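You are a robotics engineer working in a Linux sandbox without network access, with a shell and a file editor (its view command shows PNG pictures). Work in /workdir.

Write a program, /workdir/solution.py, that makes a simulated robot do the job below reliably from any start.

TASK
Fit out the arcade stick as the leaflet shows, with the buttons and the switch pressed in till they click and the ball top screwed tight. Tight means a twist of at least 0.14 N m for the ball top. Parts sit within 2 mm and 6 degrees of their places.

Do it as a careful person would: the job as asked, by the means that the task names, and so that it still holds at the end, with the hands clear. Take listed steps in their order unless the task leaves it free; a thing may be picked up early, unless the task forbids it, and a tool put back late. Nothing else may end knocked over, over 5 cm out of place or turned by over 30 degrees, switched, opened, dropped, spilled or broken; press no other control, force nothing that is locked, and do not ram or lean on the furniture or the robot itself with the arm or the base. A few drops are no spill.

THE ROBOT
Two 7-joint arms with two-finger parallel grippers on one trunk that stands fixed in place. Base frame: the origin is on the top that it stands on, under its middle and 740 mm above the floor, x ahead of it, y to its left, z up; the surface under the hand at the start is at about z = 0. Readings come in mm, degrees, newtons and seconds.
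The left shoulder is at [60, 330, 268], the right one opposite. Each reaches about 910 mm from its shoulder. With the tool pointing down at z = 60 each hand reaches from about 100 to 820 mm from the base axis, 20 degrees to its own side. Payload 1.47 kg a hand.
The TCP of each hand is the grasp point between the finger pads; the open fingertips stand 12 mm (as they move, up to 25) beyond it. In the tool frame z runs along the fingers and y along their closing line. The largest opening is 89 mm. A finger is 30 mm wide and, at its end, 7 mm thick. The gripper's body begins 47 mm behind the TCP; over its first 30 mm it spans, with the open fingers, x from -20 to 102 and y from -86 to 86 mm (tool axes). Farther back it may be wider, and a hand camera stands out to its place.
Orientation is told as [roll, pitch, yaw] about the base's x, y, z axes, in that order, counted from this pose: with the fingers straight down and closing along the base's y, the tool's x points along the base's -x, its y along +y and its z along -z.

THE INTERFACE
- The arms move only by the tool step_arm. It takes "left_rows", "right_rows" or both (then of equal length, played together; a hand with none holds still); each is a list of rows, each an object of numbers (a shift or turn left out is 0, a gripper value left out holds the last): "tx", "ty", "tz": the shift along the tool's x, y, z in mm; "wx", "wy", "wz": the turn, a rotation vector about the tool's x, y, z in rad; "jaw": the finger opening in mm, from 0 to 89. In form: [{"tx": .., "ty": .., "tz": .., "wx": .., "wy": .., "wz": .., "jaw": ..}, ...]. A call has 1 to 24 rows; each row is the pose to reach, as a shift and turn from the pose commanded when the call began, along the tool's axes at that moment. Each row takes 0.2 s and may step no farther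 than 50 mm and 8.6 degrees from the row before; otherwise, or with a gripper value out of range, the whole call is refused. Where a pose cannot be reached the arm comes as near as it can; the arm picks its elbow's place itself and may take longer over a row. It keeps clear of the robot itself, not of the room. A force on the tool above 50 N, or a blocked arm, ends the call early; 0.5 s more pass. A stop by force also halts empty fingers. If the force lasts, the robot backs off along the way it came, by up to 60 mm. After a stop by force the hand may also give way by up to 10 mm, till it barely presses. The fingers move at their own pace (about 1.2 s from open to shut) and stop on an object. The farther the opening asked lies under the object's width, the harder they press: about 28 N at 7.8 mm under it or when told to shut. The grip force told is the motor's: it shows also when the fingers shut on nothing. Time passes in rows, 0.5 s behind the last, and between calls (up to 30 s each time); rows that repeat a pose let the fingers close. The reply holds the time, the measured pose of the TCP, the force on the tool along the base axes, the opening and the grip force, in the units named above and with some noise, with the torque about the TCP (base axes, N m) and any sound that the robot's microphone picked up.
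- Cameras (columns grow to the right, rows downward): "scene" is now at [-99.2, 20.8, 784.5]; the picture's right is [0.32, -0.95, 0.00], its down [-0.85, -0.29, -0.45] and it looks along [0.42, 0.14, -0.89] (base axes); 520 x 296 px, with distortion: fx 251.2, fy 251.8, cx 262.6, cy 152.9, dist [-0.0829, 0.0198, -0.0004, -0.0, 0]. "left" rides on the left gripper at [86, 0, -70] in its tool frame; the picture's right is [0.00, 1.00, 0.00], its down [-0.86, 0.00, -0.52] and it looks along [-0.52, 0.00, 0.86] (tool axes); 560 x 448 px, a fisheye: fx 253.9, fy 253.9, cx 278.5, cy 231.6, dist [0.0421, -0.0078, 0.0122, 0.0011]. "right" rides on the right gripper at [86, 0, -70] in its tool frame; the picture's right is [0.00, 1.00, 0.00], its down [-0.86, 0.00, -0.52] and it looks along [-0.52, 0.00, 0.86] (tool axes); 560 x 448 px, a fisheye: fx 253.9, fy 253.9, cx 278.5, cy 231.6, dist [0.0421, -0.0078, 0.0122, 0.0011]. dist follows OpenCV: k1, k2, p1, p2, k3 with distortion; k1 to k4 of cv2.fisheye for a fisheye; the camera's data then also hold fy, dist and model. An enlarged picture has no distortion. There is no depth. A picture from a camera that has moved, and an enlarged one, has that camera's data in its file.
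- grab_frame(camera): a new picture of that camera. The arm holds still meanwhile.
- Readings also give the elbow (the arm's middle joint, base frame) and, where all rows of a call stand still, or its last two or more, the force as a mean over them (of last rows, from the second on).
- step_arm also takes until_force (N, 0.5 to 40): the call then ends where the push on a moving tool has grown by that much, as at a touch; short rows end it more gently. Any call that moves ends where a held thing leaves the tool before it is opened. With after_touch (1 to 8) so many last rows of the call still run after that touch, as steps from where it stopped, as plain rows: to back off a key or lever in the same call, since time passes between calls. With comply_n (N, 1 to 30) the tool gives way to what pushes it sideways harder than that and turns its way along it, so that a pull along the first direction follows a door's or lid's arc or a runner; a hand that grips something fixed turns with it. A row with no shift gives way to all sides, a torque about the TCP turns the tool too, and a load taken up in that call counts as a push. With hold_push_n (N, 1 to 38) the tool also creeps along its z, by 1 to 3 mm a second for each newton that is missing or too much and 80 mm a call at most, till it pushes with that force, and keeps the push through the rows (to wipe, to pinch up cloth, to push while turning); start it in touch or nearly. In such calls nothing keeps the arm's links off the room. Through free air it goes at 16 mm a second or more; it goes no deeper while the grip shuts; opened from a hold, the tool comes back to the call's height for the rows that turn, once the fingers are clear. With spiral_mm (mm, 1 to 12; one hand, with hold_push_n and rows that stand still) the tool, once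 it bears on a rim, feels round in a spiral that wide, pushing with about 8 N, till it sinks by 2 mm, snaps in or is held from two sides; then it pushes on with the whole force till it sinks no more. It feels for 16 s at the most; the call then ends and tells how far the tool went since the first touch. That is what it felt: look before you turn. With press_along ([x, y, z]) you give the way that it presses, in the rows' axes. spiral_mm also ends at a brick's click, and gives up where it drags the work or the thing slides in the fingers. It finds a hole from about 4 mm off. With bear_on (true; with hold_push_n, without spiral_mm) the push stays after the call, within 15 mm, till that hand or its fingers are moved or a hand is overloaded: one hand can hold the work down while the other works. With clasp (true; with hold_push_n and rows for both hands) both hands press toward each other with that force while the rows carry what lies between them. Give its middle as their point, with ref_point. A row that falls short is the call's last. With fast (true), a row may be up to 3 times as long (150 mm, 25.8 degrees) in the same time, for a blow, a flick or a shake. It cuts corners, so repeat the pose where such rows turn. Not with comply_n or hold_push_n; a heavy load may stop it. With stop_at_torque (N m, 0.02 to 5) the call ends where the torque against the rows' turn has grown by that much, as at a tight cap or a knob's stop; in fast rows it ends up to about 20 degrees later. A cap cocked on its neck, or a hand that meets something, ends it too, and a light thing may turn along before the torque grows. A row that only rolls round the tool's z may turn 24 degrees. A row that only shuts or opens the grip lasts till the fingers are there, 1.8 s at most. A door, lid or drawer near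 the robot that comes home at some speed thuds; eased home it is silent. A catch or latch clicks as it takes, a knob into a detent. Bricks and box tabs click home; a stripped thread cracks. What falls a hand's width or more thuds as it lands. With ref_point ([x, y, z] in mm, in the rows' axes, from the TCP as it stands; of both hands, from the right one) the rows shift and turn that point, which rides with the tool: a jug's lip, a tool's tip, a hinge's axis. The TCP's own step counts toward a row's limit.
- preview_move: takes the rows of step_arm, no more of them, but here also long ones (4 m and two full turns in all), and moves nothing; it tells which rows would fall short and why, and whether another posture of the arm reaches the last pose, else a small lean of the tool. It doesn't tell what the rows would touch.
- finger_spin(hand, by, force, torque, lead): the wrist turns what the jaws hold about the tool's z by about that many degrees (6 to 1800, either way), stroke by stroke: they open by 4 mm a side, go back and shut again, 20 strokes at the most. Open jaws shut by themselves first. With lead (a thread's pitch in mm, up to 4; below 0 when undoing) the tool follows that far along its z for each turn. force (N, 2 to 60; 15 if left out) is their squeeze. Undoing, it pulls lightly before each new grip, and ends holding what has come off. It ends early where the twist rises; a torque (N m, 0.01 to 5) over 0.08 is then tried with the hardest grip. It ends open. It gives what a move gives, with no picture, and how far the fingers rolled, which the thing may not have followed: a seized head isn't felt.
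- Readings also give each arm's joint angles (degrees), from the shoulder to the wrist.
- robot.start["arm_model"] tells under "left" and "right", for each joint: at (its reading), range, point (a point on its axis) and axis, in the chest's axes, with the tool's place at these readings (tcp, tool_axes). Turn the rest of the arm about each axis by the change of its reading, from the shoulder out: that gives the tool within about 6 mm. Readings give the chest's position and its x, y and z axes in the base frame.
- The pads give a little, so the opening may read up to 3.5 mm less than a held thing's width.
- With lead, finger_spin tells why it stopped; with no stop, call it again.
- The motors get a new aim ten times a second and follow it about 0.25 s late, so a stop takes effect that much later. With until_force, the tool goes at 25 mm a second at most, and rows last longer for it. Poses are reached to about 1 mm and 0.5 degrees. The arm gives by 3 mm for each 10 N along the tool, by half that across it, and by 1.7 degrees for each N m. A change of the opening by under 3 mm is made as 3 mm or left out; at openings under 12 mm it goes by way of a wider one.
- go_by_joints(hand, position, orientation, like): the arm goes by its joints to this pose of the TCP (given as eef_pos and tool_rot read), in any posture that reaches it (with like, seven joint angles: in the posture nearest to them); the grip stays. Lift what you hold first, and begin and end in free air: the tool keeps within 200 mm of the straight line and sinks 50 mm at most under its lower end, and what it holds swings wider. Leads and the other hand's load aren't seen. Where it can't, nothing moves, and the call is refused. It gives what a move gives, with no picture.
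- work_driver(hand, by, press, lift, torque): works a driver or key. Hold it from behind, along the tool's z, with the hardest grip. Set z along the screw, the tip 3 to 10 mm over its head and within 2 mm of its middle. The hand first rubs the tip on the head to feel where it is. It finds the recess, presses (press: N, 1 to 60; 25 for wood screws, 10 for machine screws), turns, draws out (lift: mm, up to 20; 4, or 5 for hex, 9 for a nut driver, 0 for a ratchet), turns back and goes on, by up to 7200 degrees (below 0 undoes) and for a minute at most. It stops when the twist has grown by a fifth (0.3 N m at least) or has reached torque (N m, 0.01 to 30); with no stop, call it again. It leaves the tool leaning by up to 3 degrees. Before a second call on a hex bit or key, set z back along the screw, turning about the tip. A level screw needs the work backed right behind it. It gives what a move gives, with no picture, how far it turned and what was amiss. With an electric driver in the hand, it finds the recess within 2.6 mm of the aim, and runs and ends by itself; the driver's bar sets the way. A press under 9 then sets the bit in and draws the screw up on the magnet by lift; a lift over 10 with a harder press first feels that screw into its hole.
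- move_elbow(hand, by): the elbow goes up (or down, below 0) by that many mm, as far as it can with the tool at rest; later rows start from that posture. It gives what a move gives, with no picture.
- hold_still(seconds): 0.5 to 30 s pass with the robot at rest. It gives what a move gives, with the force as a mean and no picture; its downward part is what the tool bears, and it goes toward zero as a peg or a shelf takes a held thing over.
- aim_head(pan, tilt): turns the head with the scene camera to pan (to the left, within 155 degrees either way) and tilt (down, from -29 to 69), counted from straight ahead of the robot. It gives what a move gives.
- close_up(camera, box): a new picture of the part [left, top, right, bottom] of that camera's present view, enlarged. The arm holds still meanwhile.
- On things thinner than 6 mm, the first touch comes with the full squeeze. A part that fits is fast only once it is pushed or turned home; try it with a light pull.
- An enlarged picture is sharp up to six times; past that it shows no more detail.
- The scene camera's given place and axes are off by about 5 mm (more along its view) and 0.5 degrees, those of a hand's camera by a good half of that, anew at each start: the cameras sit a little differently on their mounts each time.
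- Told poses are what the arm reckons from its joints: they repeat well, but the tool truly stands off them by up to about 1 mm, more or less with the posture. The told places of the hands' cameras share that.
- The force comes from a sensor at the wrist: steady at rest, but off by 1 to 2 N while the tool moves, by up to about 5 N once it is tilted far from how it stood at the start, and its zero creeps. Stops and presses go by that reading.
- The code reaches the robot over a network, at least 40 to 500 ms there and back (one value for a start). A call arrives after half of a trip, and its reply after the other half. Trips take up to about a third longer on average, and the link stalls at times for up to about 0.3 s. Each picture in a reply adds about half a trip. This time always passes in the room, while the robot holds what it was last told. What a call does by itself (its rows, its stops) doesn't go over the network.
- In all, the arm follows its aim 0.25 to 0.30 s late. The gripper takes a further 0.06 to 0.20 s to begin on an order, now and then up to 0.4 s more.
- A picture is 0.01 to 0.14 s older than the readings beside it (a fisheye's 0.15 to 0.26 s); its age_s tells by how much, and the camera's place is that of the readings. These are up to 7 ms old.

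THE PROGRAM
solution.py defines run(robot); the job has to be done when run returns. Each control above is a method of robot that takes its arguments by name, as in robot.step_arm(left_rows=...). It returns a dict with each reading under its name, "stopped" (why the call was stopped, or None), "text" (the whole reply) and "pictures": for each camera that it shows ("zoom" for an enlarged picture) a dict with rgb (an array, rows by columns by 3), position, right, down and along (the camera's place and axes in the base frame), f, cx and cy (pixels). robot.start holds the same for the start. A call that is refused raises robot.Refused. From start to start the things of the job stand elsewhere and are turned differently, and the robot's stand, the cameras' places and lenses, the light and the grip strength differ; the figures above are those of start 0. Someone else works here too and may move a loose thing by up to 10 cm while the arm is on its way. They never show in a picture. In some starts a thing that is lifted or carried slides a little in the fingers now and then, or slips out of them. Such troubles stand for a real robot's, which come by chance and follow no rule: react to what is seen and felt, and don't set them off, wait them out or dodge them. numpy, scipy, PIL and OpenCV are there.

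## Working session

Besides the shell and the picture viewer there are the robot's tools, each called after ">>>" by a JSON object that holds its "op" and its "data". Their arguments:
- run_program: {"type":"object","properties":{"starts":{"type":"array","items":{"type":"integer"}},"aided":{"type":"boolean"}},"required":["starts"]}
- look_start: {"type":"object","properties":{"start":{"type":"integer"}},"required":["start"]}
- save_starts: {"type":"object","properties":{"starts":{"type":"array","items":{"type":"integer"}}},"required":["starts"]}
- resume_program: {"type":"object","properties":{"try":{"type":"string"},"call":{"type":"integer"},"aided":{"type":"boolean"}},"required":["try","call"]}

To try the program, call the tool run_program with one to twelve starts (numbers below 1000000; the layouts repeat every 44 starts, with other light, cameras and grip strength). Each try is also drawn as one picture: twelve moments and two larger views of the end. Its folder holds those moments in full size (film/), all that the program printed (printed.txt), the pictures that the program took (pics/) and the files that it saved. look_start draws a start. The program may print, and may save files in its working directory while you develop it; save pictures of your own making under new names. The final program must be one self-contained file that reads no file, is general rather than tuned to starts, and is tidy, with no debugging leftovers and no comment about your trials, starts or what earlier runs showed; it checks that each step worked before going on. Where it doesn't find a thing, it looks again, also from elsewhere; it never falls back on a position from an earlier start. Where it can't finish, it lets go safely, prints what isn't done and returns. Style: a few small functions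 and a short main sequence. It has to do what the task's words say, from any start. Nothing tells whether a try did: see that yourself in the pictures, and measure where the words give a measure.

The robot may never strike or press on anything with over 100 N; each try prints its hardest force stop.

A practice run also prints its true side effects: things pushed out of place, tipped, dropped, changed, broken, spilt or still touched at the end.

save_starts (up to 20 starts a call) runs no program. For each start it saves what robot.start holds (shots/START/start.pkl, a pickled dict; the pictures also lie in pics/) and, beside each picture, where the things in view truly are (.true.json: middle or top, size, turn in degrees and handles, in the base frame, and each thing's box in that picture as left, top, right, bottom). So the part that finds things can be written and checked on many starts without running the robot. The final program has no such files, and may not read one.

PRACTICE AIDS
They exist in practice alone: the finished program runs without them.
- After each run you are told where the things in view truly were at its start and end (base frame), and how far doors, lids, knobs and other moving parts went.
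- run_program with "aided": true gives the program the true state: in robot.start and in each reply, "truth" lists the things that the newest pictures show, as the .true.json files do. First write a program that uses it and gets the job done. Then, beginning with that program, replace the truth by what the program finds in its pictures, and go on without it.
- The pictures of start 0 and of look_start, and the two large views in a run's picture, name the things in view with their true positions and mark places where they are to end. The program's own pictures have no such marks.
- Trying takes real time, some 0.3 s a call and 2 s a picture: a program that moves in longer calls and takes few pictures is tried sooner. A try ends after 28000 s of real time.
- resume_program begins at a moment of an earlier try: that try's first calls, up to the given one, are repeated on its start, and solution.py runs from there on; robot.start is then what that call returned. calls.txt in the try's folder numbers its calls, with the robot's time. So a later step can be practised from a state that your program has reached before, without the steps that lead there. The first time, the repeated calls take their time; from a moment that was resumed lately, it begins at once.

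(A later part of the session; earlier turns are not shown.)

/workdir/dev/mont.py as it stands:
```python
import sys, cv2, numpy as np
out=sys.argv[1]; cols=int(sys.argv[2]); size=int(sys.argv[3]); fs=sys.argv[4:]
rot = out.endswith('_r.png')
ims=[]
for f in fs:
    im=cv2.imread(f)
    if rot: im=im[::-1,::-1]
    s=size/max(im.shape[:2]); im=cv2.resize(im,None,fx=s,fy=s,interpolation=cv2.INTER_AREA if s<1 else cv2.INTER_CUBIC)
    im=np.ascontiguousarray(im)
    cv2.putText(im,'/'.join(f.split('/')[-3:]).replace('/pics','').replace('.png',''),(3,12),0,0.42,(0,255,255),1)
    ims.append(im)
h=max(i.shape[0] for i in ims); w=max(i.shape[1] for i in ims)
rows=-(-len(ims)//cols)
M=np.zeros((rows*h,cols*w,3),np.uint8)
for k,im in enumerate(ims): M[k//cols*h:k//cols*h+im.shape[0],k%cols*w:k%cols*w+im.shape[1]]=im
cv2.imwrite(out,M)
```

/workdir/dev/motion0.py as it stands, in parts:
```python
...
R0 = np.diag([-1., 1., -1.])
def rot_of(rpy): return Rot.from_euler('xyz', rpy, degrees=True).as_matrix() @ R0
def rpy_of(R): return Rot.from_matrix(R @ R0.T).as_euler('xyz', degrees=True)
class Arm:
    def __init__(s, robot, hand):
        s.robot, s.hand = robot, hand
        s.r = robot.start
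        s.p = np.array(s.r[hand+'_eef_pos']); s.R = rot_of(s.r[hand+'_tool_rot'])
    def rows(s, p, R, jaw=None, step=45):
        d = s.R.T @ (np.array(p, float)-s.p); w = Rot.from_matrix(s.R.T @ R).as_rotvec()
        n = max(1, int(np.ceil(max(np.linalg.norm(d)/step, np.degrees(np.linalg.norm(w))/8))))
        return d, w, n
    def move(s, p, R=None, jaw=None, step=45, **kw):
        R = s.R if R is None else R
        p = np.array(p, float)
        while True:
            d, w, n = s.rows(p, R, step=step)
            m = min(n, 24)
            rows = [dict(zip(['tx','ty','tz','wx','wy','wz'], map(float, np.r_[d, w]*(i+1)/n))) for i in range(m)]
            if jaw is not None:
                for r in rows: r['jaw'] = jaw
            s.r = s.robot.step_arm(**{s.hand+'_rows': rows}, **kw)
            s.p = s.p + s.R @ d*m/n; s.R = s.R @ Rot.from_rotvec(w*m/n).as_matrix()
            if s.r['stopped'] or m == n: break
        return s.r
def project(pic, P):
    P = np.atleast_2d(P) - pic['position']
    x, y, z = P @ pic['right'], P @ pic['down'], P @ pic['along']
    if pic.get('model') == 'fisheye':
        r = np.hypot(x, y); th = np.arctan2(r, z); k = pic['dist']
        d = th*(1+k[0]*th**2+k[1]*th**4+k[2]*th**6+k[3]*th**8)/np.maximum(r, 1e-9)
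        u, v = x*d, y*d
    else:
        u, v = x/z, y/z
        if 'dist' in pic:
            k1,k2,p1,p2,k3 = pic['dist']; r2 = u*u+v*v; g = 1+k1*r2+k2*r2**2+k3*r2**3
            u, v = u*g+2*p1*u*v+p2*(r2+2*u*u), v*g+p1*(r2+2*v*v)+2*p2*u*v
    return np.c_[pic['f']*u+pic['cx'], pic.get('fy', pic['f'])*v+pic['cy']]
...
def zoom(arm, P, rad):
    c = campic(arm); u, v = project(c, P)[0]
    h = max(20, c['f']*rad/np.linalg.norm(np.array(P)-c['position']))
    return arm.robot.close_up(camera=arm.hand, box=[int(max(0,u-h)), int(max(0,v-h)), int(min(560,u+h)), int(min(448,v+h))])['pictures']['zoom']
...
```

View /tmp/m_r.png

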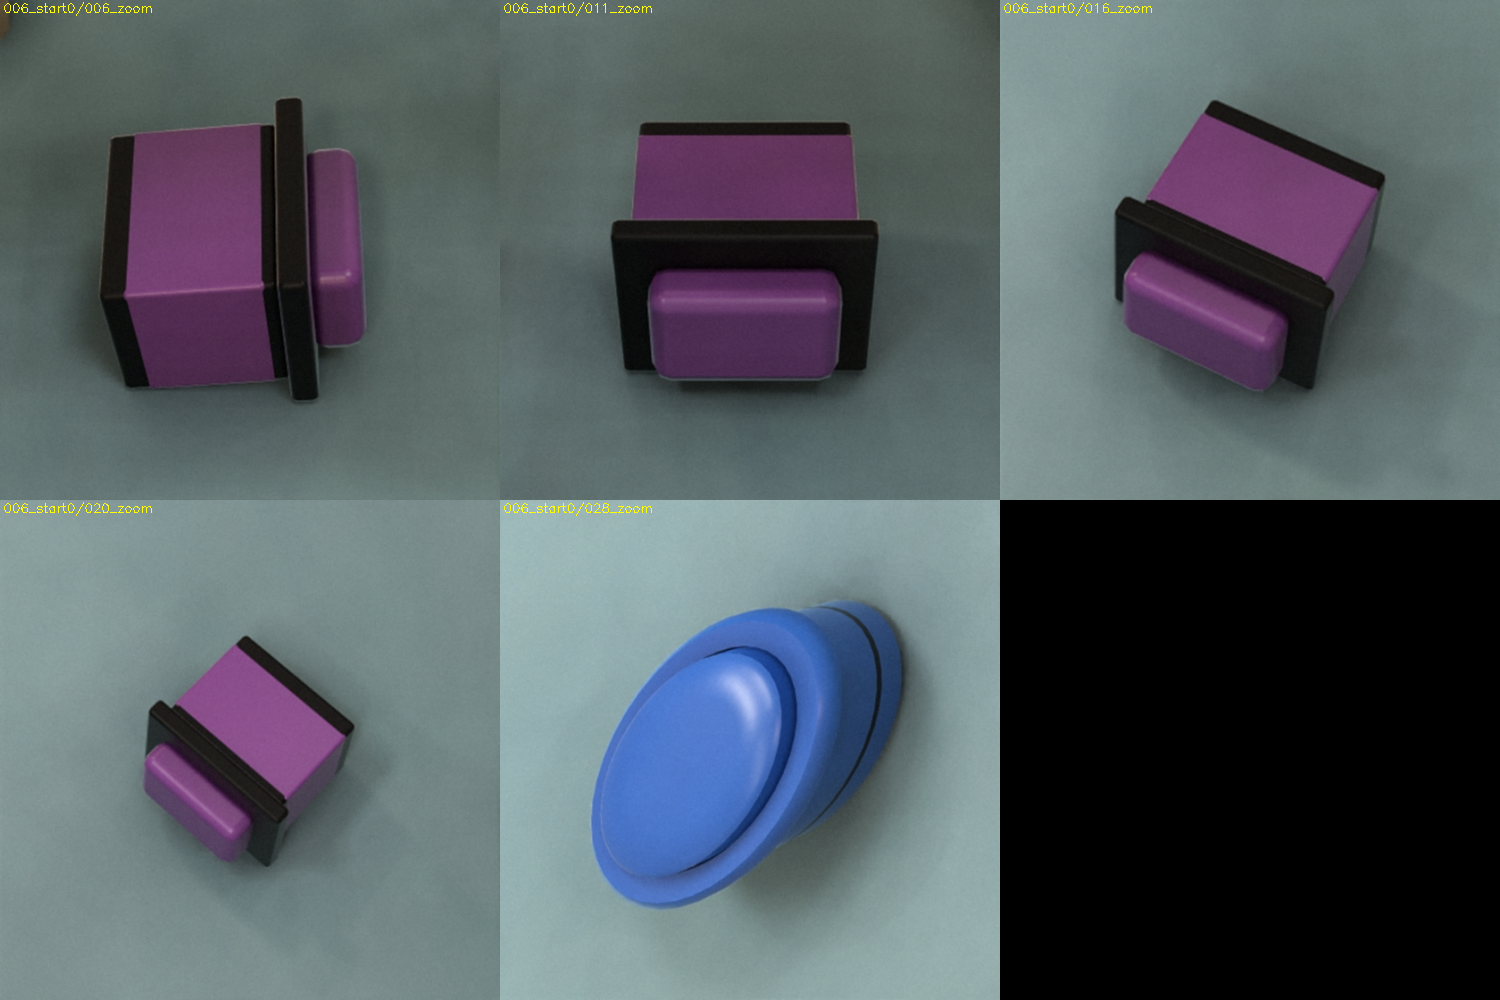

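```bash
cd /workdir; python3 - <<'E'
s=open('dev/motion0.py').read()
a=s.index('class Arm'); b=s.index('def project')
s=s[:a]+'''KEYS = ['tx','ty','tz','wx','wy','wz']
class Arm:
    last = None
    def __init__(s, robot, hand):
        s.robot, s.hand = robot, hand
        Arm.last = robot.start
    @property
    def r(s): return Arm.last
    @property
    def p(s): return np.array(s.r[s.hand+'_eef_pos'])
    @property
    def R(s): return rot_of(s.r[s.hand+'_tool_rot'])
    @property
    def F(s): return np.array(s.r[s.hand+'_contact_force'])
    @property
    def w(s): return s.r[s.hand+'_grip_width']
    def step(s, rows, **kw):
        Arm.last = s.robot.step_arm(**{s.hand+'_rows': rows}, **kw); return Arm.last
    def jaw(s, w): return s.step([{'jaw': w}]*2)
    def move(s, p, R=None, jaw=None, step=45, fine=False, **kw):
        R = s.R if R is None else R
        p = np.array(p, float)
        for _ in range(4):
            d = s.R.T @ (p-s.p); w = Rot.from_matrix(s.R.T @ R).as_rotvec()
            n = max(1, int(np.ceil(max(np.linalg.norm(d)/step, np.degrees(np.linalg.norm(w))/8))))
            m = min(n, 24)
            rows = [dict(zip(KEYS, map(float, np.r_[d, w]*(i+1)/n))) for i in range(m)]
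            if jaw is not None:
                for r in rows: r['jaw'] = jaw
            s.step(rows, **kw)
            if s.r['stopped'] or (m == n and (not fine or np.linalg.norm(p-s.p) < 0.25)): break
        return s.r
    def show(s, tag=''):
        h = s.hand; r = s.r
        extra = [l for l in r['text'].split('\\n') if not l.startswith(('t:','left_','right_','chest','head','left joints','right joints'))]
        print(tag, r['t'], r['stopped'], 'p', r[h+'_eef_pos'], r[h+'_tool_rot'], 'F', r[h+'_contact_force'], 'T', r[h+'_ft_torque'], 'w', r[h+'_grip_width'], r[h+'_grip_force'], extra)
'''+s[b:]
open('dev/motion0.py','w').write(s)
E
cat dev/motion0.py > solution.py; cat >> solution.py <<'E'
def run(robot):
    L, R = Arm(robot,'left'), Arm(robot,'right')
    L.move([300, 450, 300])
    b = np.array([310,-262,14.]); R.move(b+[0,0,100]); R.move(b+[20,0,30]); zoom(R,b,25); R.move(b+[0,0,100])
    b = np.array([323,-82,18.]); R.move(b+[0,0,100]); R.move(b+[-40,-20,60]); zoom(R,b,25); R.move([300,-300,200])
    w = np.array([324,334,13.]); L.move(w+[0,20,150]); L.move(w+[-30,10,70]); zoom(L,w,45)
    L.move(w+[0,0,150])
    w = np.array([449,477,17.]); L.move(w+[0,0,150]); L.move(w+[-40,0,30]); zoom(L,w,25); L.move(w+[0,0,150])
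    w = np.array([335,205,75.]); L.move(w+[0,0,100]); L.move(w+[-40,0,45]); zoom(L,w,35); L.move(w+[0,0,100])
    w = np.array([405,235,50.]); L.move(w+[40,0,100]); zoom(L,w,25)
    L.move([250,150,200]); L.move([250,150,200], rot_of([0,0,110])); L.show()
    zoom(L,[137,251,16],25)
    L.move([250,100,200], rot_of([0,0,190])); L.show()
    robot.grab_frame(camera='left')
    L.move([300,200,200], rot_of([0,0,90])); L.move([300,300,200], rot_of([0,0,0]))
    R.move([300,-50,220], rot_of([0,0,0]));
    L.move([300,60,300], rot_of([0,0,0]));
    L.move([330,150,220], rot_of([-60,0,0])); L.show(); 
    robot.grab_frame(camera='left')
E
```

```text
(no output)
```

>>> {"op": "run_program", "data": {"starts": [0], "aided": true}}

```text
start 0: the program ran to its end; ended at 52 s after 34 calls; force stops 0; side effects: none; picture: runs/007_start0/film.png
truly, at the start (base frame, mm): shaft sleeve middle [137.0, 251.0, 16.0], turned 10.0 degrees; dust washer middle [324.0, 334.0, 13.0], turned 90.0 degrees; large arcade button middle [310.0, -262.0, 14.0], turned 159.0 degrees; large arcade button middle [452.0, 361.0, 18.0], turned 167.0 degrees; large arcade button middle [433.0, -140.0, 18.0], turned 94.0 degrees; large arcade button middle [181.0, 277.0, 14.0], turned -160.0 degrees; large arcade button middle [441.0, -258.0, 14.0], turned -13.0 degrees; large arcade button middle [170.0, 25.0, 14.0], turned -151.0 degrees; large arcade button middle [244.0, 501.0, 14.0], turned -7.0 degrees; large arcade button middle [98.0, -54.0, 14.0], turned 94.0 degrees; small arcade button middle [468.0, -22.0, 14.0], turned 166.0 degrees; small arcade button middle [165.0, 441.0, 14.0], turned 120.0 degrees; small arcade button middle [323.0, -82.0, 18.0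], turned 75.0 degrees; rocker switch middle [192.0, -201.0, 8.0], turned -18.0 degrees; ball top middle [449.0, 477.0, 17.0], turned -143.0 degrees; kitting tray middle [352.0, 365.0, 9.0], turned -90.0 degrees
truly, at the end (base frame, mm): shaft sleeve middle [137.0, 251.0, 16.0], turned 10.0 degrees; dust washer middle [324.0, 334.0, 13.0], turned 90.0 degrees; large arcade button middle [310.0, -262.0, 14.0], turned 159.0 degrees; large arcade button middle [452.0, 361.0, 18.0], turned 167.0 degrees; large arcade button middle [433.0, -140.0, 18.0], turned 94.0 degrees; large arcade button middle [181.0, 277.0, 14.0], turned -160.0 degrees; large arcade button middle [441.0, -258.0, 14.0], turned -13.0 degrees; large arcade button middle [170.0, 25.0, 14.0], turned -151.0 degrees; large arcade button middle [244.0, 501.0, 14.0], turned -7.0 degrees; large arcade button middle [98.0, -54.0, 14.0], turned 94.0 degrees; small arcade button middle [468.0, -22.0, 14.0], turned 166.0 degrees; small arcade button middle [323.0, -82.0, 18.0], turned 75.0 degrees; rocker switch middle [192.0, -201.0, 8.0], turned -18.0 degrees; ball top middle [449.0, 477.0, 17.0], turned -143.0 degrees; arcade stick case middle [340.0, 120.0, 46.0], turned -90.0 degrees; kitting tray middle [352.0, -125.0, 4.0], turned -90.0 degrees
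 35.9 None p [249.4, 150.7, 199.7] [0.3, -0.1, 110.2] F [0.0, -0.2, -0.2] T [0.02, 0.01, -0.01] w 88.8 0.0 []
 39.0 None p [250.3, 99.8, 200.9] [0.1, 0.3, -170.1] F [0.2, 0.4, -0.4] T [-0.07, 0.03, -0.01] w 88.8 0.1 []
 51.9 None p [329.5, 140.1, 224.4] [-61.0, -0.4, -0.9] F [-0.9, 0.6, 0.2] T [-0.02, -0.06, 0.13] w 88.8 0.0 []
```

```bash
cd /workdir; python3 dev/mont.py /tmp/m_r.png 3 500 $(ls runs/007_start0/pics/*.png | grep -v 000_)
```

```text
(no output)
```

View /tmp/m_r.png

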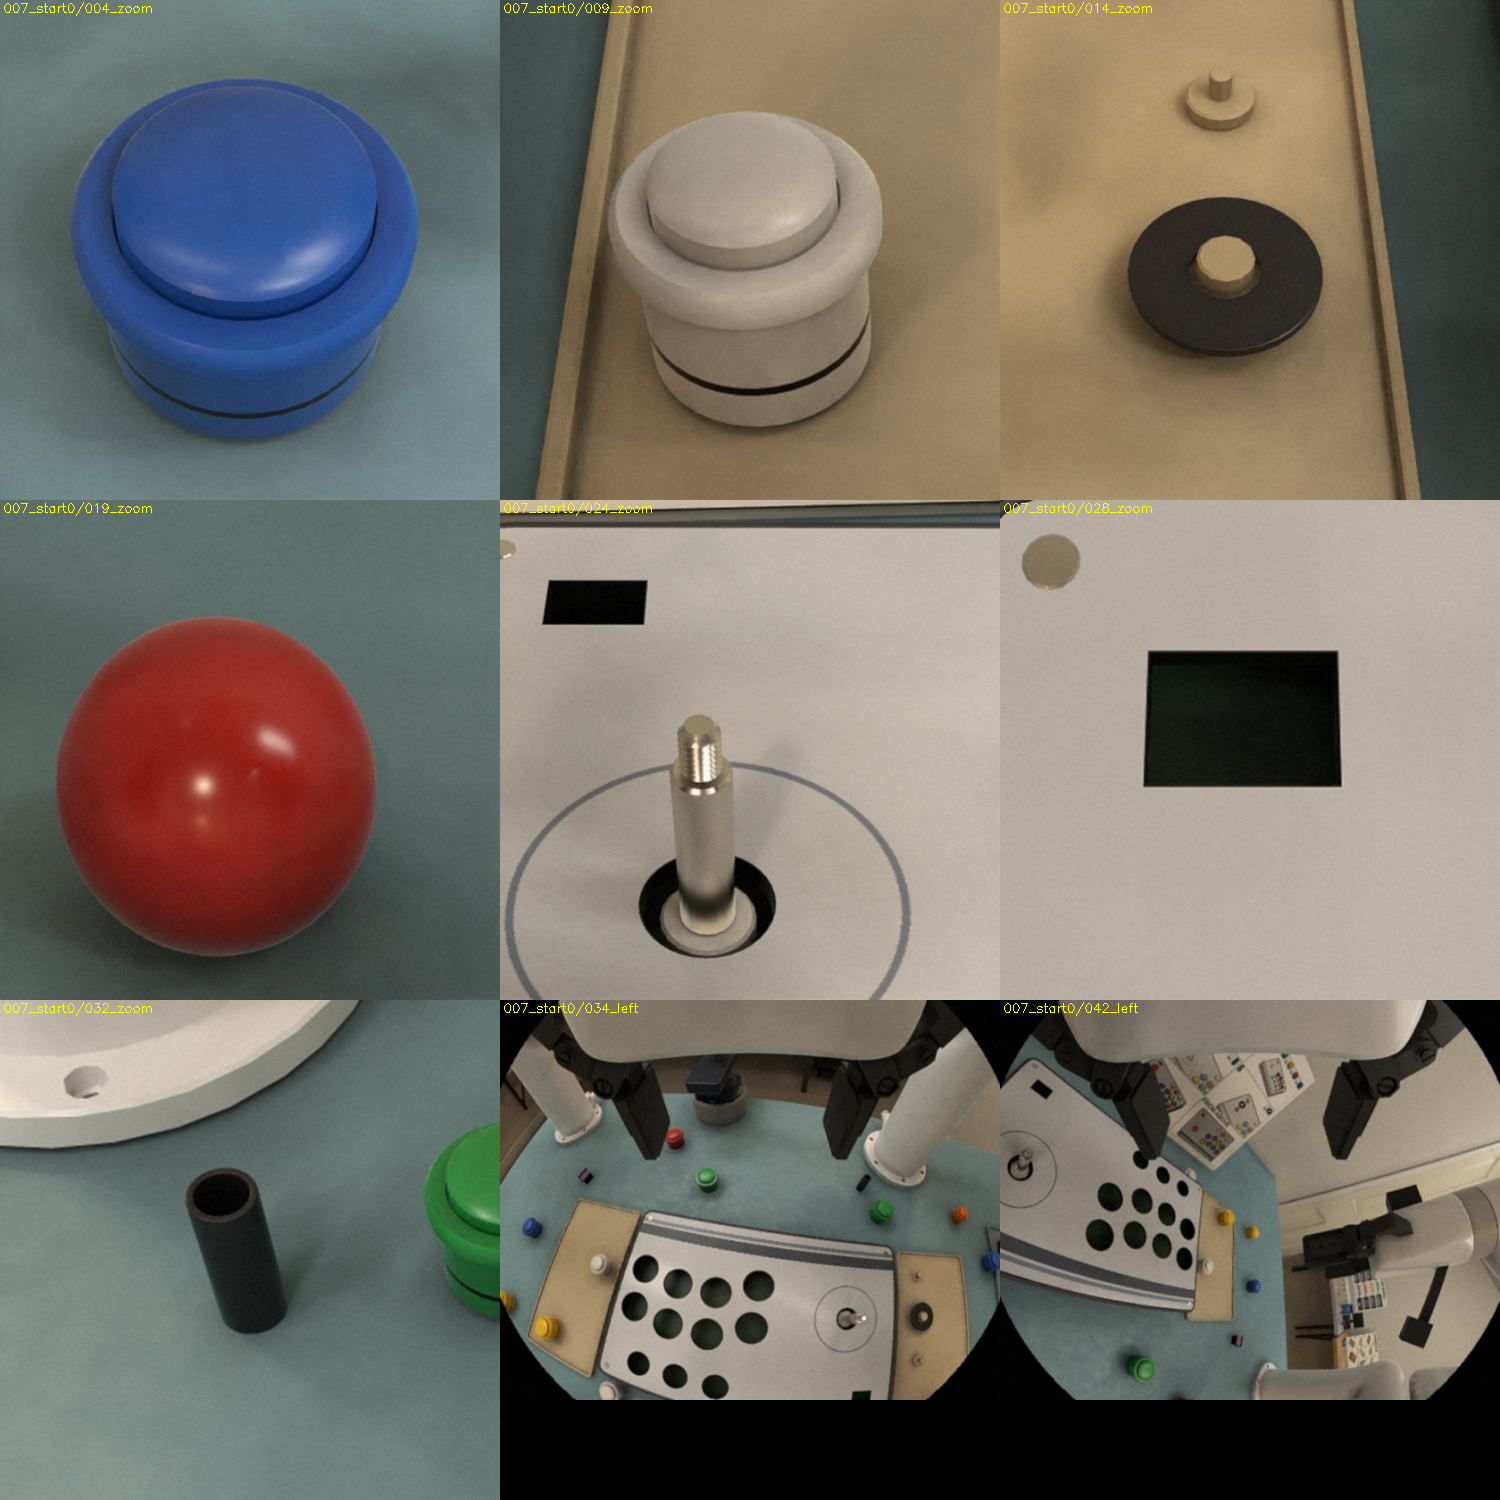

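```bash
cd /workdir; cat dev/motion0.py > solution.py; cat >> solution.py <<'E'
import time
def prev(arm, poses):
    rows=[dict(zip(KEYS, map(float, np.r_[arm.R.T@(np.array(p,float)-arm.p), Rot.from_matrix(arm.R.T@R).as_rotvec()]))) for p,R in poses]
    return arm.robot.preview_move(**{arm.hand+'_rows':rows})
def run(robot):
    L, R = Arm(robot,'left'), Arm(robot,'right')
    R.move([350,-330,250]); L.move([350, 330, 250])
    print(L.r['text'])
    for P in ([137,251],[165,441],[55,217],[179,286],[98,-54],[120,10],[645,251]):
        for yaw in (0,60,120,180,240):
            t=time.time()
            r=prev(L,[([350,330,250],rot_of([0,0,yaw/2])),([350,330,250],rot_of([0,0,yaw])),(P+[150],rot_of([0,0,yaw])),(P+[35],rot_of([0,0,yaw]))])
            print(P,yaw,round(time.time()-t,2),repr(r['text'][:400]))
    print({k:v for k,v in r.items()})
    # fingertip reach
    for w in (89,70,50,40,33,27,20,13,0):
        R.move([300,-380,45],jaw=w); R.jaw(w)
        R.move([300,-380,0],step=3,until_force=3); R.show(w)
        Arm.last=robot.hold_still(seconds=0.6); R.show(w)
E
```

```text
(no output)
```

>>> {"op": "run_program", "data": {"starts": [0], "aided": true}}

```text
start 0: the program ran to its end; ended at 71 s after 73 calls; force stops 0; side effects: none; picture: runs/008_start0/film.png
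truly, at the start (base frame, mm): shaft sleeve middle [137.0, 251.0, 16.0], turned 10.0 degrees; dust washer middle [324.0, 334.0, 13.0], turned 90.0 degrees; large arcade button middle [310.0, -262.0, 14.0], turned 159.0 degrees; large arcade button middle [452.0, 361.0, 18.0], turned 167.0 degrees; large arcade button middle [433.0, -140.0, 18.0], turned 94.0 degrees; large arcade button middle [181.0, 277.0, 14.0], turned -160.0 degrees; large arcade button middle [441.0, -258.0, 14.0], turned -13.0 degrees; large arcade button middle [170.0, 25.0, 14.0], turned -151.0 degrees; large arcade button middle [244.0, 501.0, 14.0], turned -7.0 degrees; large arcade button middle [98.0, -54.0, 14.0], turned 94.0 degrees; small arcade button middle [468.0, -22.0, 14.0], turned 166.0 degrees; small arcade button middle [165.0, 441.0, 14.0], turned 120.0 degrees; small arcade button middle [323.0, -82.0, 18.0], turned 75.0 degrees; rocker switch middle [192.0, -201.0, 8.0], turned -18.0 degrees; ball top middle [449.0, 477.0, 17.0], turned -143.0 degrees; kitting tray middle [352.0, 365.0, 9.0], turned -90.0 degrees
truly, at the end (base frame, mm): shaft sleeve middle [137.0, 251.0, 16.0], turned 10.0 degrees; dust washer middle [324.0, 334.0, 13.0], turned 90.0 degrees; large arcade button middle [310.0, -262.0, 14.0], turned 159.0 degrees; large arcade button middle [452.0, 361.0, 18.0], turned 167.0 degrees; large arcade button middle [433.0, -140.0, 18.0], turned 94.0 degrees; large arcade button middle [181.0, 277.0, 14.0], turned -160.0 degrees; large arcade button middle [441.0, -258.0, 14.0], turned -13.0 degrees; large arcade button middle [170.0, 25.0, 14.0], turned -151.0 degrees; large arcade button middle [244.0, 501.0, 14.0], turned -7.0 degrees; large arcade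 button middle [98.0, -54.0, 14.0], turned 94.0 degrees; small arcade button middle [468.0, -22.0, 14.0], turned 166.0 degrees; small arcade button middle [165.0, 441.0, 14.0], turned 120.0 degrees; small arcade button middle [323.0, -82.0, 18.0], turned 75.0 degrees; rocker switch middle [192.0, -201.0, 8.0], turned -18.0 degrees; ball top middle [449.0, 477.0, 17.0], turned -143.0 degrees; kitting tray middle [352.0, 365.0, 9.0], turned -90.0 degrees
ot p [299.8, -379.8, 24.8] [0.0, 0.0, 0.0] F [0.1, 0.1, 0.4] T [0.0, 0.0, 0.01] w 32.9 0.0 ["stopped in row 9 (right hand): the force on the tool changed by as much as was asked; the commanded pose now lies on the row's line, as far along as the tool got"]
33 46.2 None p [299.8, -379.8, 24.8] [0.0, 0.0, 0.1] F [0.0, 0.1, 0.4] T [0.0, -0.03, 0.01] w 32.9 0.0 []
27 51.2 stopped in row 8 (right hand): the force on the tool changed by as much as was asked; the commanded pose now lies on the row's line, as far along as the tool got p [300.3, -380.3, 25.2] [0.0, 0.0, 0.1] F [0.3, 0.1, 0.8] T [0.02, -0.03, 0.02] w 26.8 0.0 ["stopped in row 8 (right hand): the force on the tool changed by as much as was asked; the commanded pose now lies on the row's line, as far along as the tool got"]
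27 52.5 None p [300.3, -380.3, 25.2] [0.0, 0.0, 0.1] F [-0.2, 0.0, 0.1] T [0.02, -0.03, 0.02] w 26.8 0.1 []
20 57.0 stopped in row 9 (right hand): the force on the tool changed by as much as was asked; the commanded pose now lies on the row's line, as far along as the tool got p [300.0, -379.9, 25.3] [0.0, 0.0, 0.1] F [-0.2, 0.1, 0.8] T [-0.02, -0.08, 0.02] w 19.9 0.1 ["stopped in row 9 (right hand): the force on the tool changed by as much as was asked; the commanded pose now lies on the row's line, as far along as the tool got"]
20 58.4 None p [299.9, -379.9, 25.3] [0.0, 0.0, 0.1] F [-0.2, 0.2, 0.2] T [-0.05, -0.04, 0.01] w 19.9 0.1 []
13 63.4 stopped in row 9 (right hand): the force on the tool changed by as much as was asked; the commanded pose now lies on the row's line, as far along as the tool got p [300.2, -380.2, 25.2] [0.0, 0.0, 0.1] F [0.1, 0.4, 1.0] T [0.0, -0.07, 0.02] w 12.8 0.0 ["stopped in row 9 (right hand): the force on the tool changed by as much as was asked; the commanded pose now lies on the row's line, as far along as the tool got"]
13 64.7 None p [300.1, -380.2, 25.2] [0.0, 0.0, 0.1] F [0.1, -0.3, 0.2] T [0.04, -0.01, 0.01] w 12.8 0.0 []
0 69.8 stopped in row 9 (right hand): the force on the tool changed by as much as was asked; the commanded pose now lies on the row's line, as far along as the tool got p [300.0, -380.4, 24.3] [0.0, 0.1, 0.1] F [0.4, 0.4, 1.4] T [0.0, -0.04, 0.01] w 0.0 22.5 ["stopped in row 9 (right hand): the force on the tool changed by as much as was asked; the commanded pose now lies on the row's line, as far along as the tool got"]
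0 71.1 None p [299.9, -380.4, 24.3] [0.0, 0.1, 0.1] F [-0.1, 0.0, 0.5] T [0.0, -0.04, 0.0] w 0.0 22.9 []
```

```bash
cd /workdir; grep -E '^\[' runs/008_start0/printed.txt | cut -c1-330 | awk 'NR<=35' | sed 's/(left hand)//g' | awk '{k=$0; sub(/^[^\x27"]*/,"",k); if(seen[k]++) print $1,$2,$3,$4, substr(k,1,40); else print}'; grep -E '^\{' runs/008_start0/printed.txt | cut -c1-600;  grep -E '^[0-9]+ [0-9.]+ None' runs/008_start0/printed.txt | cut -c1-120
```

```text
[137, 251] 0 0.59 "left hand would fall short: row 3, 4 (row 3: the arm would meet the robot's body; short by 99.0 mm and 0.0 degrees; no clear posture reaches the last pose from here)"
[137, 251] 60 1.03 "left hand would fall short: row 3, 4 (row 3: the arm would meet the robot's body; short by 74.0 mm and 0.0 degrees; no clear posture reaches the last pose from here)"
[137, 251] 120 1.21 "left hand would fall short: row 3, 4 (row 3: the arm would meet the robot's body; short by 25.0 mm and 0.0 degrees; no clear posture reaches the last pose from here; it does with the tool turned by [13.0, 8.0, 0.0] degrees about the base axes)"
[137, 251] 180 1.91 "left hand would fall short: row 3, 4 (row 3: the arm would meet the robot's body; short by 16.0 mm and 0.0 degrees; no clear posture reaches the last pose from here)"
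[137, 251] 240 2.15 'left hand would fall short: row 2, 3, 4 (row 2: joint 2, 7 at its end (1 is at the shoulder); short by 2.0 mm and 40.0 degrees; no clear posture reaches the last pose from here)'
[165, 441] 0 1.88 'left hand would fall short: row 4 (row 4: joint 2, 4, 7 at its end (1 is at the shoulder); short by 53.0 mm and 0.0 degrees; another posture of the arm reaches the last pose)'
[165, 441] 60 1.01 "left hand would fall short: row 3, 4 (row 3: the arm would meet the robot's body; short by 24.0 mm and 0.0 degrees; no clear posture reaches the last pose from here; it does with the tool turned by [-29.0, -8.0, 0.0] degrees about the base axes)"
[165, 441] 120 1.4 'left hand would fall short: row 4 (row 4: joint 2, 4 at its end (1 is at the shoulder); short by 45.0 mm and 0.0 degrees; another posture of the arm reaches the last pose)'
[165, 441] 180 1.72 'left hand would fall short: row 4 (row 
[165, 441] 240 2.22 'left hand would fall short: row 2, 3, 4 (row 2: joint 2, 7 at its end (1 is at the shoulder); short by 2.0 mm and 40.0 degrees; another posture of the arm reaches the last pose)'
[55, 217] 0 0.78 "left hand would fall short: row 3, 4 (row 3: the arm would meet the robot's body; short by 177.0 mm and 0.0 degrees; no clear posture reaches the last pose from here)"
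[55, 217] 60 0.87 "left hand would fall short: row 3, 4 (row 3: the arm would meet the robot's body; short by 166.0 mm and 0.0 degrees; no clear posture reaches the last pose from here; it does with the tool turned by [7.0, 13.0, 0.0] degrees about the base axes)"
[55, 217] 120 1.27 "left hand would fall short: row 3, 4 (row 3: the arm would meet the robot's body; short by 130.0 mm and 0.0 degrees; no clear posture reaches the last pose from here; it does with the tool turned by [8.0, -13.0, 0.0] degrees about the base axes)"
[55, 217] 180 1.98 "left hand would fall short: row 3, 4 (row 3: the arm would meet the robot's body; short by 105.0 mm and 0.0 degrees; no clear posture reaches the last pose from here)"
[55, 217] 240 2.44 'left hand would fall short: row 2, 3, 4 (row 2: joint 2, 7 at its end (1 is at the shoulder); short by 2.0 mm and 40.0 degrees; no clear posture reaches the last pose from here; it does with the tool turned by [15.0, 26.0, 0.0] degrees about the base axes)'
[179, 286] 0 0.7 "left hand would fall short: row 3, 4 (row 3: the arm would meet the robot's body; short by 79.0 mm and 0.0 degrees; no clear posture reaches the last pose from here; it does with the tool turned by [0.0, 30.0, 0.0] degrees about the base axes)"
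[179, 286] 60 0.92 "left hand would fall short: row 3, 4 (row 3: the arm would meet the robot's body; short by 31.0 mm and 0.0 degrees; no clear posture reaches the last pose from here)"
[179, 286] 120 1.18 'left hand would fall short: row 4 (row 4: joint 2, 4 at its end (1 is at the shoulder); short by 78.0 mm and 0.0 degrees; another posture of the arm reaches the last pose)'
[179, 286] 180 1.59 "left hand would fall short: row 4 (row 4: the arm would meet the robot's body; short by 109.0 mm and 0.0 degrees; no clear posture reaches the last pose from here; it does with the tool turned by [15.0, 0.0, 0.0] degrees about the base axes)"
[179, 286] 240 1.91 'left hand would fall short: row 2, 3, 4
[98, -54] 0 0.31 'every row is in reach'
[98, -54] 60 1.27 "left hand would fall short: row 4 (row 4: the arm would meet the robot's body; short by 17.0 mm and 0.0 degrees; no clear posture reaches the last pose from here; it does with the tool turned by [-4.0, 14.0, 0.0] degrees about the base axes)"
[98, -54] 120 0.34 'every row is in reach'
[98, -54] 180 0.47 'every row is in reach'
[98, -54] 240 2.33 'left hand would fall short: row 2, 3, 4 (row 2: joint 2, 7 at its end (1 is at the shoulder); short by 2.0 mm and 40.0 degrees; no clear posture reaches the last pose from here; it does with the tool turned by [7.0, 13.0, 0.0] degrees about the base axes)'
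[120, 10] 0 1.15 "left hand would fall short: row 4 (row 4: the arm would meet the robot's body; short by 10.0 mm and 0.0 degrees; no clear posture reaches the last pose from here; it does with the tool turned by [-15.0, 0.0, 0.0] degrees about the base axes)"
[120, 10] 60 0.32 'every row is in reach'
[120, 10] 120 0.4 'every row is in reach'
[120, 10] 180 0.44 'every row is in reach'
[120, 10] 240 2.6 'left hand would fall short: row 2, 3 (row 2: joint 2, 7 at its end (1 is at the shoulder); short by 2.0 mm and 40.0 degrees; another posture of the arm reaches the last pose)'
[645, 251] 0 0.3 'every row is in reach'
[645, 251] 60 0.32 'every row is in reach'
[645, 251] 120 0.41 'every row is in reach'
[645, 251] 180 0.39 'every row is in reach'
[645, 251] 240 2.09 'left hand would fall short: row 2, 3, 4
{'stopped': None, 'text': 'left hand would fall short: row 2, 3, 4 (row 2: joint 2, 7 at its end (1 is at the shoulder); short by 2.0 mm and 40.0 degrees; another posture of the arm reaches the last pose)', 'left hand would fall short': 'row 2, 3, 4 (row 2: joint 2, 7 at its end (1 is at the shoulder); short by 2.0 mm and 40.0 degrees; another posture of the arm reaches the last pose)', 'truth': [{'name': 'shaft sleeve', 'centre': [137.0, 251.0, 16.0], 'size': [13.0, 13.0, 31.0], 'yaw': 10.0, 'tilt': 0, 'foot_top_z': [0.0, 31.0]}, {'name': 'dust washer', 'centre': [324.0, 334.0, 13.0], 'size':
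89 19.2 None p [300.2, -380.6, 12.3] [0.0, 0.0, 0.0] F [-0.1, -0.1, 0.2] T [0.02, -0.03, 0.01] w 88.8 0.1 []
70 26.7 None p [299.4, -379.9, 18.7] [0.0, 0.0, 0.0] F [-0.2, 0.2, 1.3] T [-0.03, -0.05, 0.01] w 70.0 0.1 []
50 33.3 None p [300.9, -380.3, 22.9] [0.0, 0.0, 0.0] F [-0.6, -0.2, 0.4] T [0.01, -0.08, 0.01] w 49.9 0.1 []
40 39.8 None p [299.6, -380.2, 23.9] [0.0, 0.0, 0.0] F [-0.2, -0.3, 0.3] T [0.02, -0.04, 0.0] w 40.0 0.0 []
33 46.2 None p [299.8, -379.8, 24.8] [0.0, 0.0, 0.1] F [0.0, 0.1, 0.4] T [0.0, -0.03, 0.01] w 32.9 0.0 []
27 52.5 None p [300.3, -380.3, 25.2] [0.0, 0.0, 0.1] F [-0.2, 0.0, 0.1] T [0.02, -0.03, 0.02] w 26.8 0.1 []
20 58.4 None p [299.9, -379.9, 25.3] [0.0, 0.0, 0.1] F [-0.2, 0.2, 0.2] T [-0.05, -0.04, 0.01] w 19.9 0.1 []
13 64.7 None p [300.1, -380.2, 25.2] [0.0, 0.0, 0.1] F [0.1, -0.3, 0.2] T [0.04, -0.01, 0.01] w 12.8 0.0 []
0 71.1 None p [299.9, -380.4, 24.3] [0.0, 0.1, 0.1] F [-0.1, 0.0, 0.5] T [0.0, -0.04, 0.0] w 0.0 22.9 []
```

```bash
cd /workdir; cat dev/motion0.py > solution.py; cat >> solution.py <<'E'
import pickle
def run(robot):
    L, R = Arm(robot,'left'), Arm(robot,'right')
    out=[]
    C=np.array([340,20,0.])
    for A,B,sg in ((L,R,1),(R,L,-1)):
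        B.move([300,-sg*450,300], rot_of([0,0,0]))
        for off,yaw,pit in (([30,0,260],0,0),([40,-40,130],0,0),([40,60,140],0,0),([0,sg*30,180],sg*70,0),([0,0,140],sg*100,0),([-40,0,180],sg*140,0),([0,0,200],sg*60,15),([30,0,180],-sg*60,0),([0,0,200],0,20)):
            A.move(C+off, rot_of([0,0,yaw])@rot_of([0,pit,0])@R0.T@R0 if False else Rot.from_euler('z',yaw,degrees=True).as_matrix()@rot_of([0,pit,0]), fine=True); A.show()
            r=robot.grab_frame(camera=A.hand); out.append((A.hand,{k:v for k,v in r.items()}))
            z=zoom(A,C+[0,-30,52],110); out.append((A.hand,dict(r,pictures={'zoom':z})))
    pickle.dump(out,open('calib.pkl','wb'))
E
```

```text
(no output)
```

>>> {"op": "run_program", "data": {"starts": [15], "aided": true}}

```text
start 15: the program ran to its end; ended at 80 s after 101 calls; force stops 0; side effects: none; picture: runs/009_start15/film.png
truly, at the start (base frame, mm): shaft sleeve middle [213.0, 197.0, 6.0], turned -64.0 degrees; dust washer middle [315.0, 241.0, 13.0], turned 91.0 degrees; large arcade button middle [196.0, -42.0, 14.0], turned -93.0 degrees; large arcade button middle [285.0, 300.0, 18.0], turned 172.0 degrees; large arcade button middle [146.0, -118.0, 14.0], turned 39.0 degrees; large arcade button middle [301.0, 376.0, 14.0], turned 4.0 degrees; large arcade button middle [255.0, -345.0, 14.0], turned -69.0 degrees; large arcade button middle [477.0, -8.0, 14.0], turned -120.0 degrees; large arcade button middle [205.0, 283.0, 14.0], turned 99.0 degrees; large arcade button middle [421.0, -365.0, 14.0], turned -42.0 degrees; small arcade button middle [303.0, -251.0, 18.0], turned 41.0 degrees; small arcade button middle [432.0, 267.0, 18.0], turned -140.0 degrees; small arcade button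 middle [501.0, -259.0, 14.0], turned -12.0 degrees; rocker switch middle [291.0, -206.0, 12.0], turned -76.0 degrees; ball top middle [519.0, 300.0, 17.0], turned 154.0 degrees; arcade stick case middle [340.0, 20.0, 46.0], turned -90.0 degrees
truly, at the end (base frame, mm): shaft sleeve middle [213.0, 197.0, 6.0], turned -64.0 degrees; dust washer middle [315.0, 241.0, 13.0], turned 91.0 degrees; large arcade button middle [196.0, -42.0, 14.0], turned -93.0 degrees; large arcade button middle [285.0, 300.0, 18.0], turned 172.0 degrees; large arcade button middle [146.0, -118.0, 14.0], turned 39.0 degrees; large arcade button middle [301.0, 376.0, 14.0], turned 4.0 degrees; large arcade button middle [255.0, -345.0, 14.0], turned -69.0 degrees; large arcade button middle [477.0, -8.0, 14.0], turned -120.0 degrees; large arcade button middle [205.0, 283.0, 14.0], turned 99.0 degrees; large arcade button middle [421.0, -365.0, 14.0], turned -42.0 degrees; small arcade button middle [303.0, -251.0, 18.0], turned 41.0 degrees; small arcade button middle [432.0, 267.0, 18.0], turned -140.0 degrees; small arcade button middle [501.0, -259.0, 14.0], turned -12.0 degrees; rocker switch middle [291.0, -206.0, 12.0], turned -76.0 degrees; ball top middle [519.0, 300.0, 17.0], turned 154.0 degrees; arcade stick case middle [340.0, 20.0, 46.0], turned -90.0 degrees
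[0.2, 0.2, 99.9] F [-0.2, -0.4, 0.2] T [0.06, -0.03, 0.01] w 88.8 0.2 []
 22.6 None p [299.7, 20.0, 179.7] [0.0, 0.0, 139.9] F [-0.2, 0.2, 0.0] T [-0.03, -0.02, 0.01] w 88.8 0.1 []
 28.2 None p [340.2, 20.9, 200.2] [0.2, 15.0, 59.9] F [0.7, -0.5, -1.1] T [0.03, 0.11, -0.03] w 88.8 0.1 []
 34.0 None p [370.1, 20.1, 179.8] [0.1, -0.1, -59.9] F [-0.4, 0.4, 0.1] T [-0.05, -0.07, 0.01] w 88.8 0.0 []
 39.0 None p [339.9, 19.6, 199.7] [-0.1, 19.8, -0.1] F [0.3, -0.4, -0.6] T [0.06, 0.07, -0.02] w 88.8 0.0 []
 48.8 None p [370.1, 19.4, 262.3] [0.0, 0.0, 0.1] F [-0.2, -0.1, 0.0] T [0.02, -0.02, -0.02] w 88.8 0.0 []
 52.5 None p [371.0, 16.0, 249.7] [0.0, 0.0, 0.1] F [-0.1, 0.1, 0.0] T [-0.02, -0.02, 0.0] w 88.8 0.1 ["right hand out of reach, approached as far as the arm can: row 1 (row 1: the arm would meet the robot's body; short by 42.0 mm and 0.0 degrees)"]
 56.1 None p [371.0, 16.0, 249.7] [0.0, 0.0, 0.1] F [-0.2, 0.1, 0.0] T [-0.02, -0.04, 0.0] w 88.8 0.0 ['right hand out of reach, approached as far as the arm can: row 1 (row 1: joint 7 at its end (1 is at the shoulder); short by 42.0 mm and 0.0 degrees)']
 59.7 None p [371.0, 16.0, 249.7] [0.0, 0.0, 0.1] F [-0.3, 0.1, 0.1] T [-0.01, -0.03, -0.01] w 88.8 0.1 ['right hand out of reach, approached as far as the arm can: row 1 (row 1: joint 7 at its end (1 is at the shoulder); short by 9.0 mm and 8.0 degrees)']
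 63.4 None p [371.0, 16.0, 249.7] [0.0, 0.0, 0.1] F [-0.2, 0.2, 0.1] T [-0.04, -0.03, 0.0] w 88.8 0.1 ['right hand out of reach, approached as far as the arm can: row 1 (row 1: joint 7 at its end (1 is at the shoulder); short by 9.0 mm and 8.0 degrees)']
 67.0 None p [371.0, 16.0, 249.7] [0.0, 0.0, 0.1] F [-0.4, 0.0, 0.3] T [0.0, -0.06, 0.0] w 88.8 0.0 ['right hand out of reach, approached as far as the arm can: row 1 (row 1: joint 7 at its end (1 is at the shoulder); short by 6.0 mm and 8.0 degrees)']
 70.7 None p [371.0, 16.0, 249.7] [0.0, 0.0, 0.1] F [-0.2, 0.3, -0.1] T [-0.05, -0.03, -0.01] w 88.8 0.2 ['right hand out of reach, approached as far as the arm can: row 1 (row 1: joint 7 at its end (1 is at the shoulder); short by 7.0 mm and 8.0 degrees)']
 74.9 None p [370.6, 17.6, 215.6] [-0.1, 0.3, 29.3] F [-0.4, -0.3, 0.1] T [0.05, -0.05, -0.01] w 88.8 0.1 ["right hand out of reach, approached as far as the arm can: row 1 (row 1: the arm would meet the robot's body; short by 9.0 mm and 8.0 degrees)"]
 79.3 None p [339.9, 20.3, 199.7] [0.1, 20.3, 0.0] F [-0.1, 0.0, 0.0] T [0.0, 0.0, -0.01] w 88.8 0.1 []
```

```bash
cd /workdir; ls runs/009_start15; python3 -c "
import pickle
o=pickle.load(open('runs/009_start15/calib.pkl','rb'))
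for h,r in o[::2]: print(h,r[h+'_eef_pos'],r[h+'_tool_rot'],r[h+'_joint angles'],r[h+'_elbow'], r['left_eef_pos'] if h=='right' else r['right_joint angles'])
"; python3 dev/mont.py /tmp/m.png 3 500 runs/009_start15/film/0[3-8]*
```

```text
calib.pkl
calls.txt
film
film.png
pics
printed.txt
solution.pyTraceback (most recent call last):
  File "<string>", line 4, in <module>
    for h,r in o[::2]: print(h,r[h+'_eef_pos'],r[h+'_tool_rot'],r[h+'_joint angles'],r[h+'_elbow'], r['left_eef_pos'] if h=='right' else r['right_joint angles'])
                               ~^^^^^^^^^^^^^^
KeyError: 'left_eef_pos'
```

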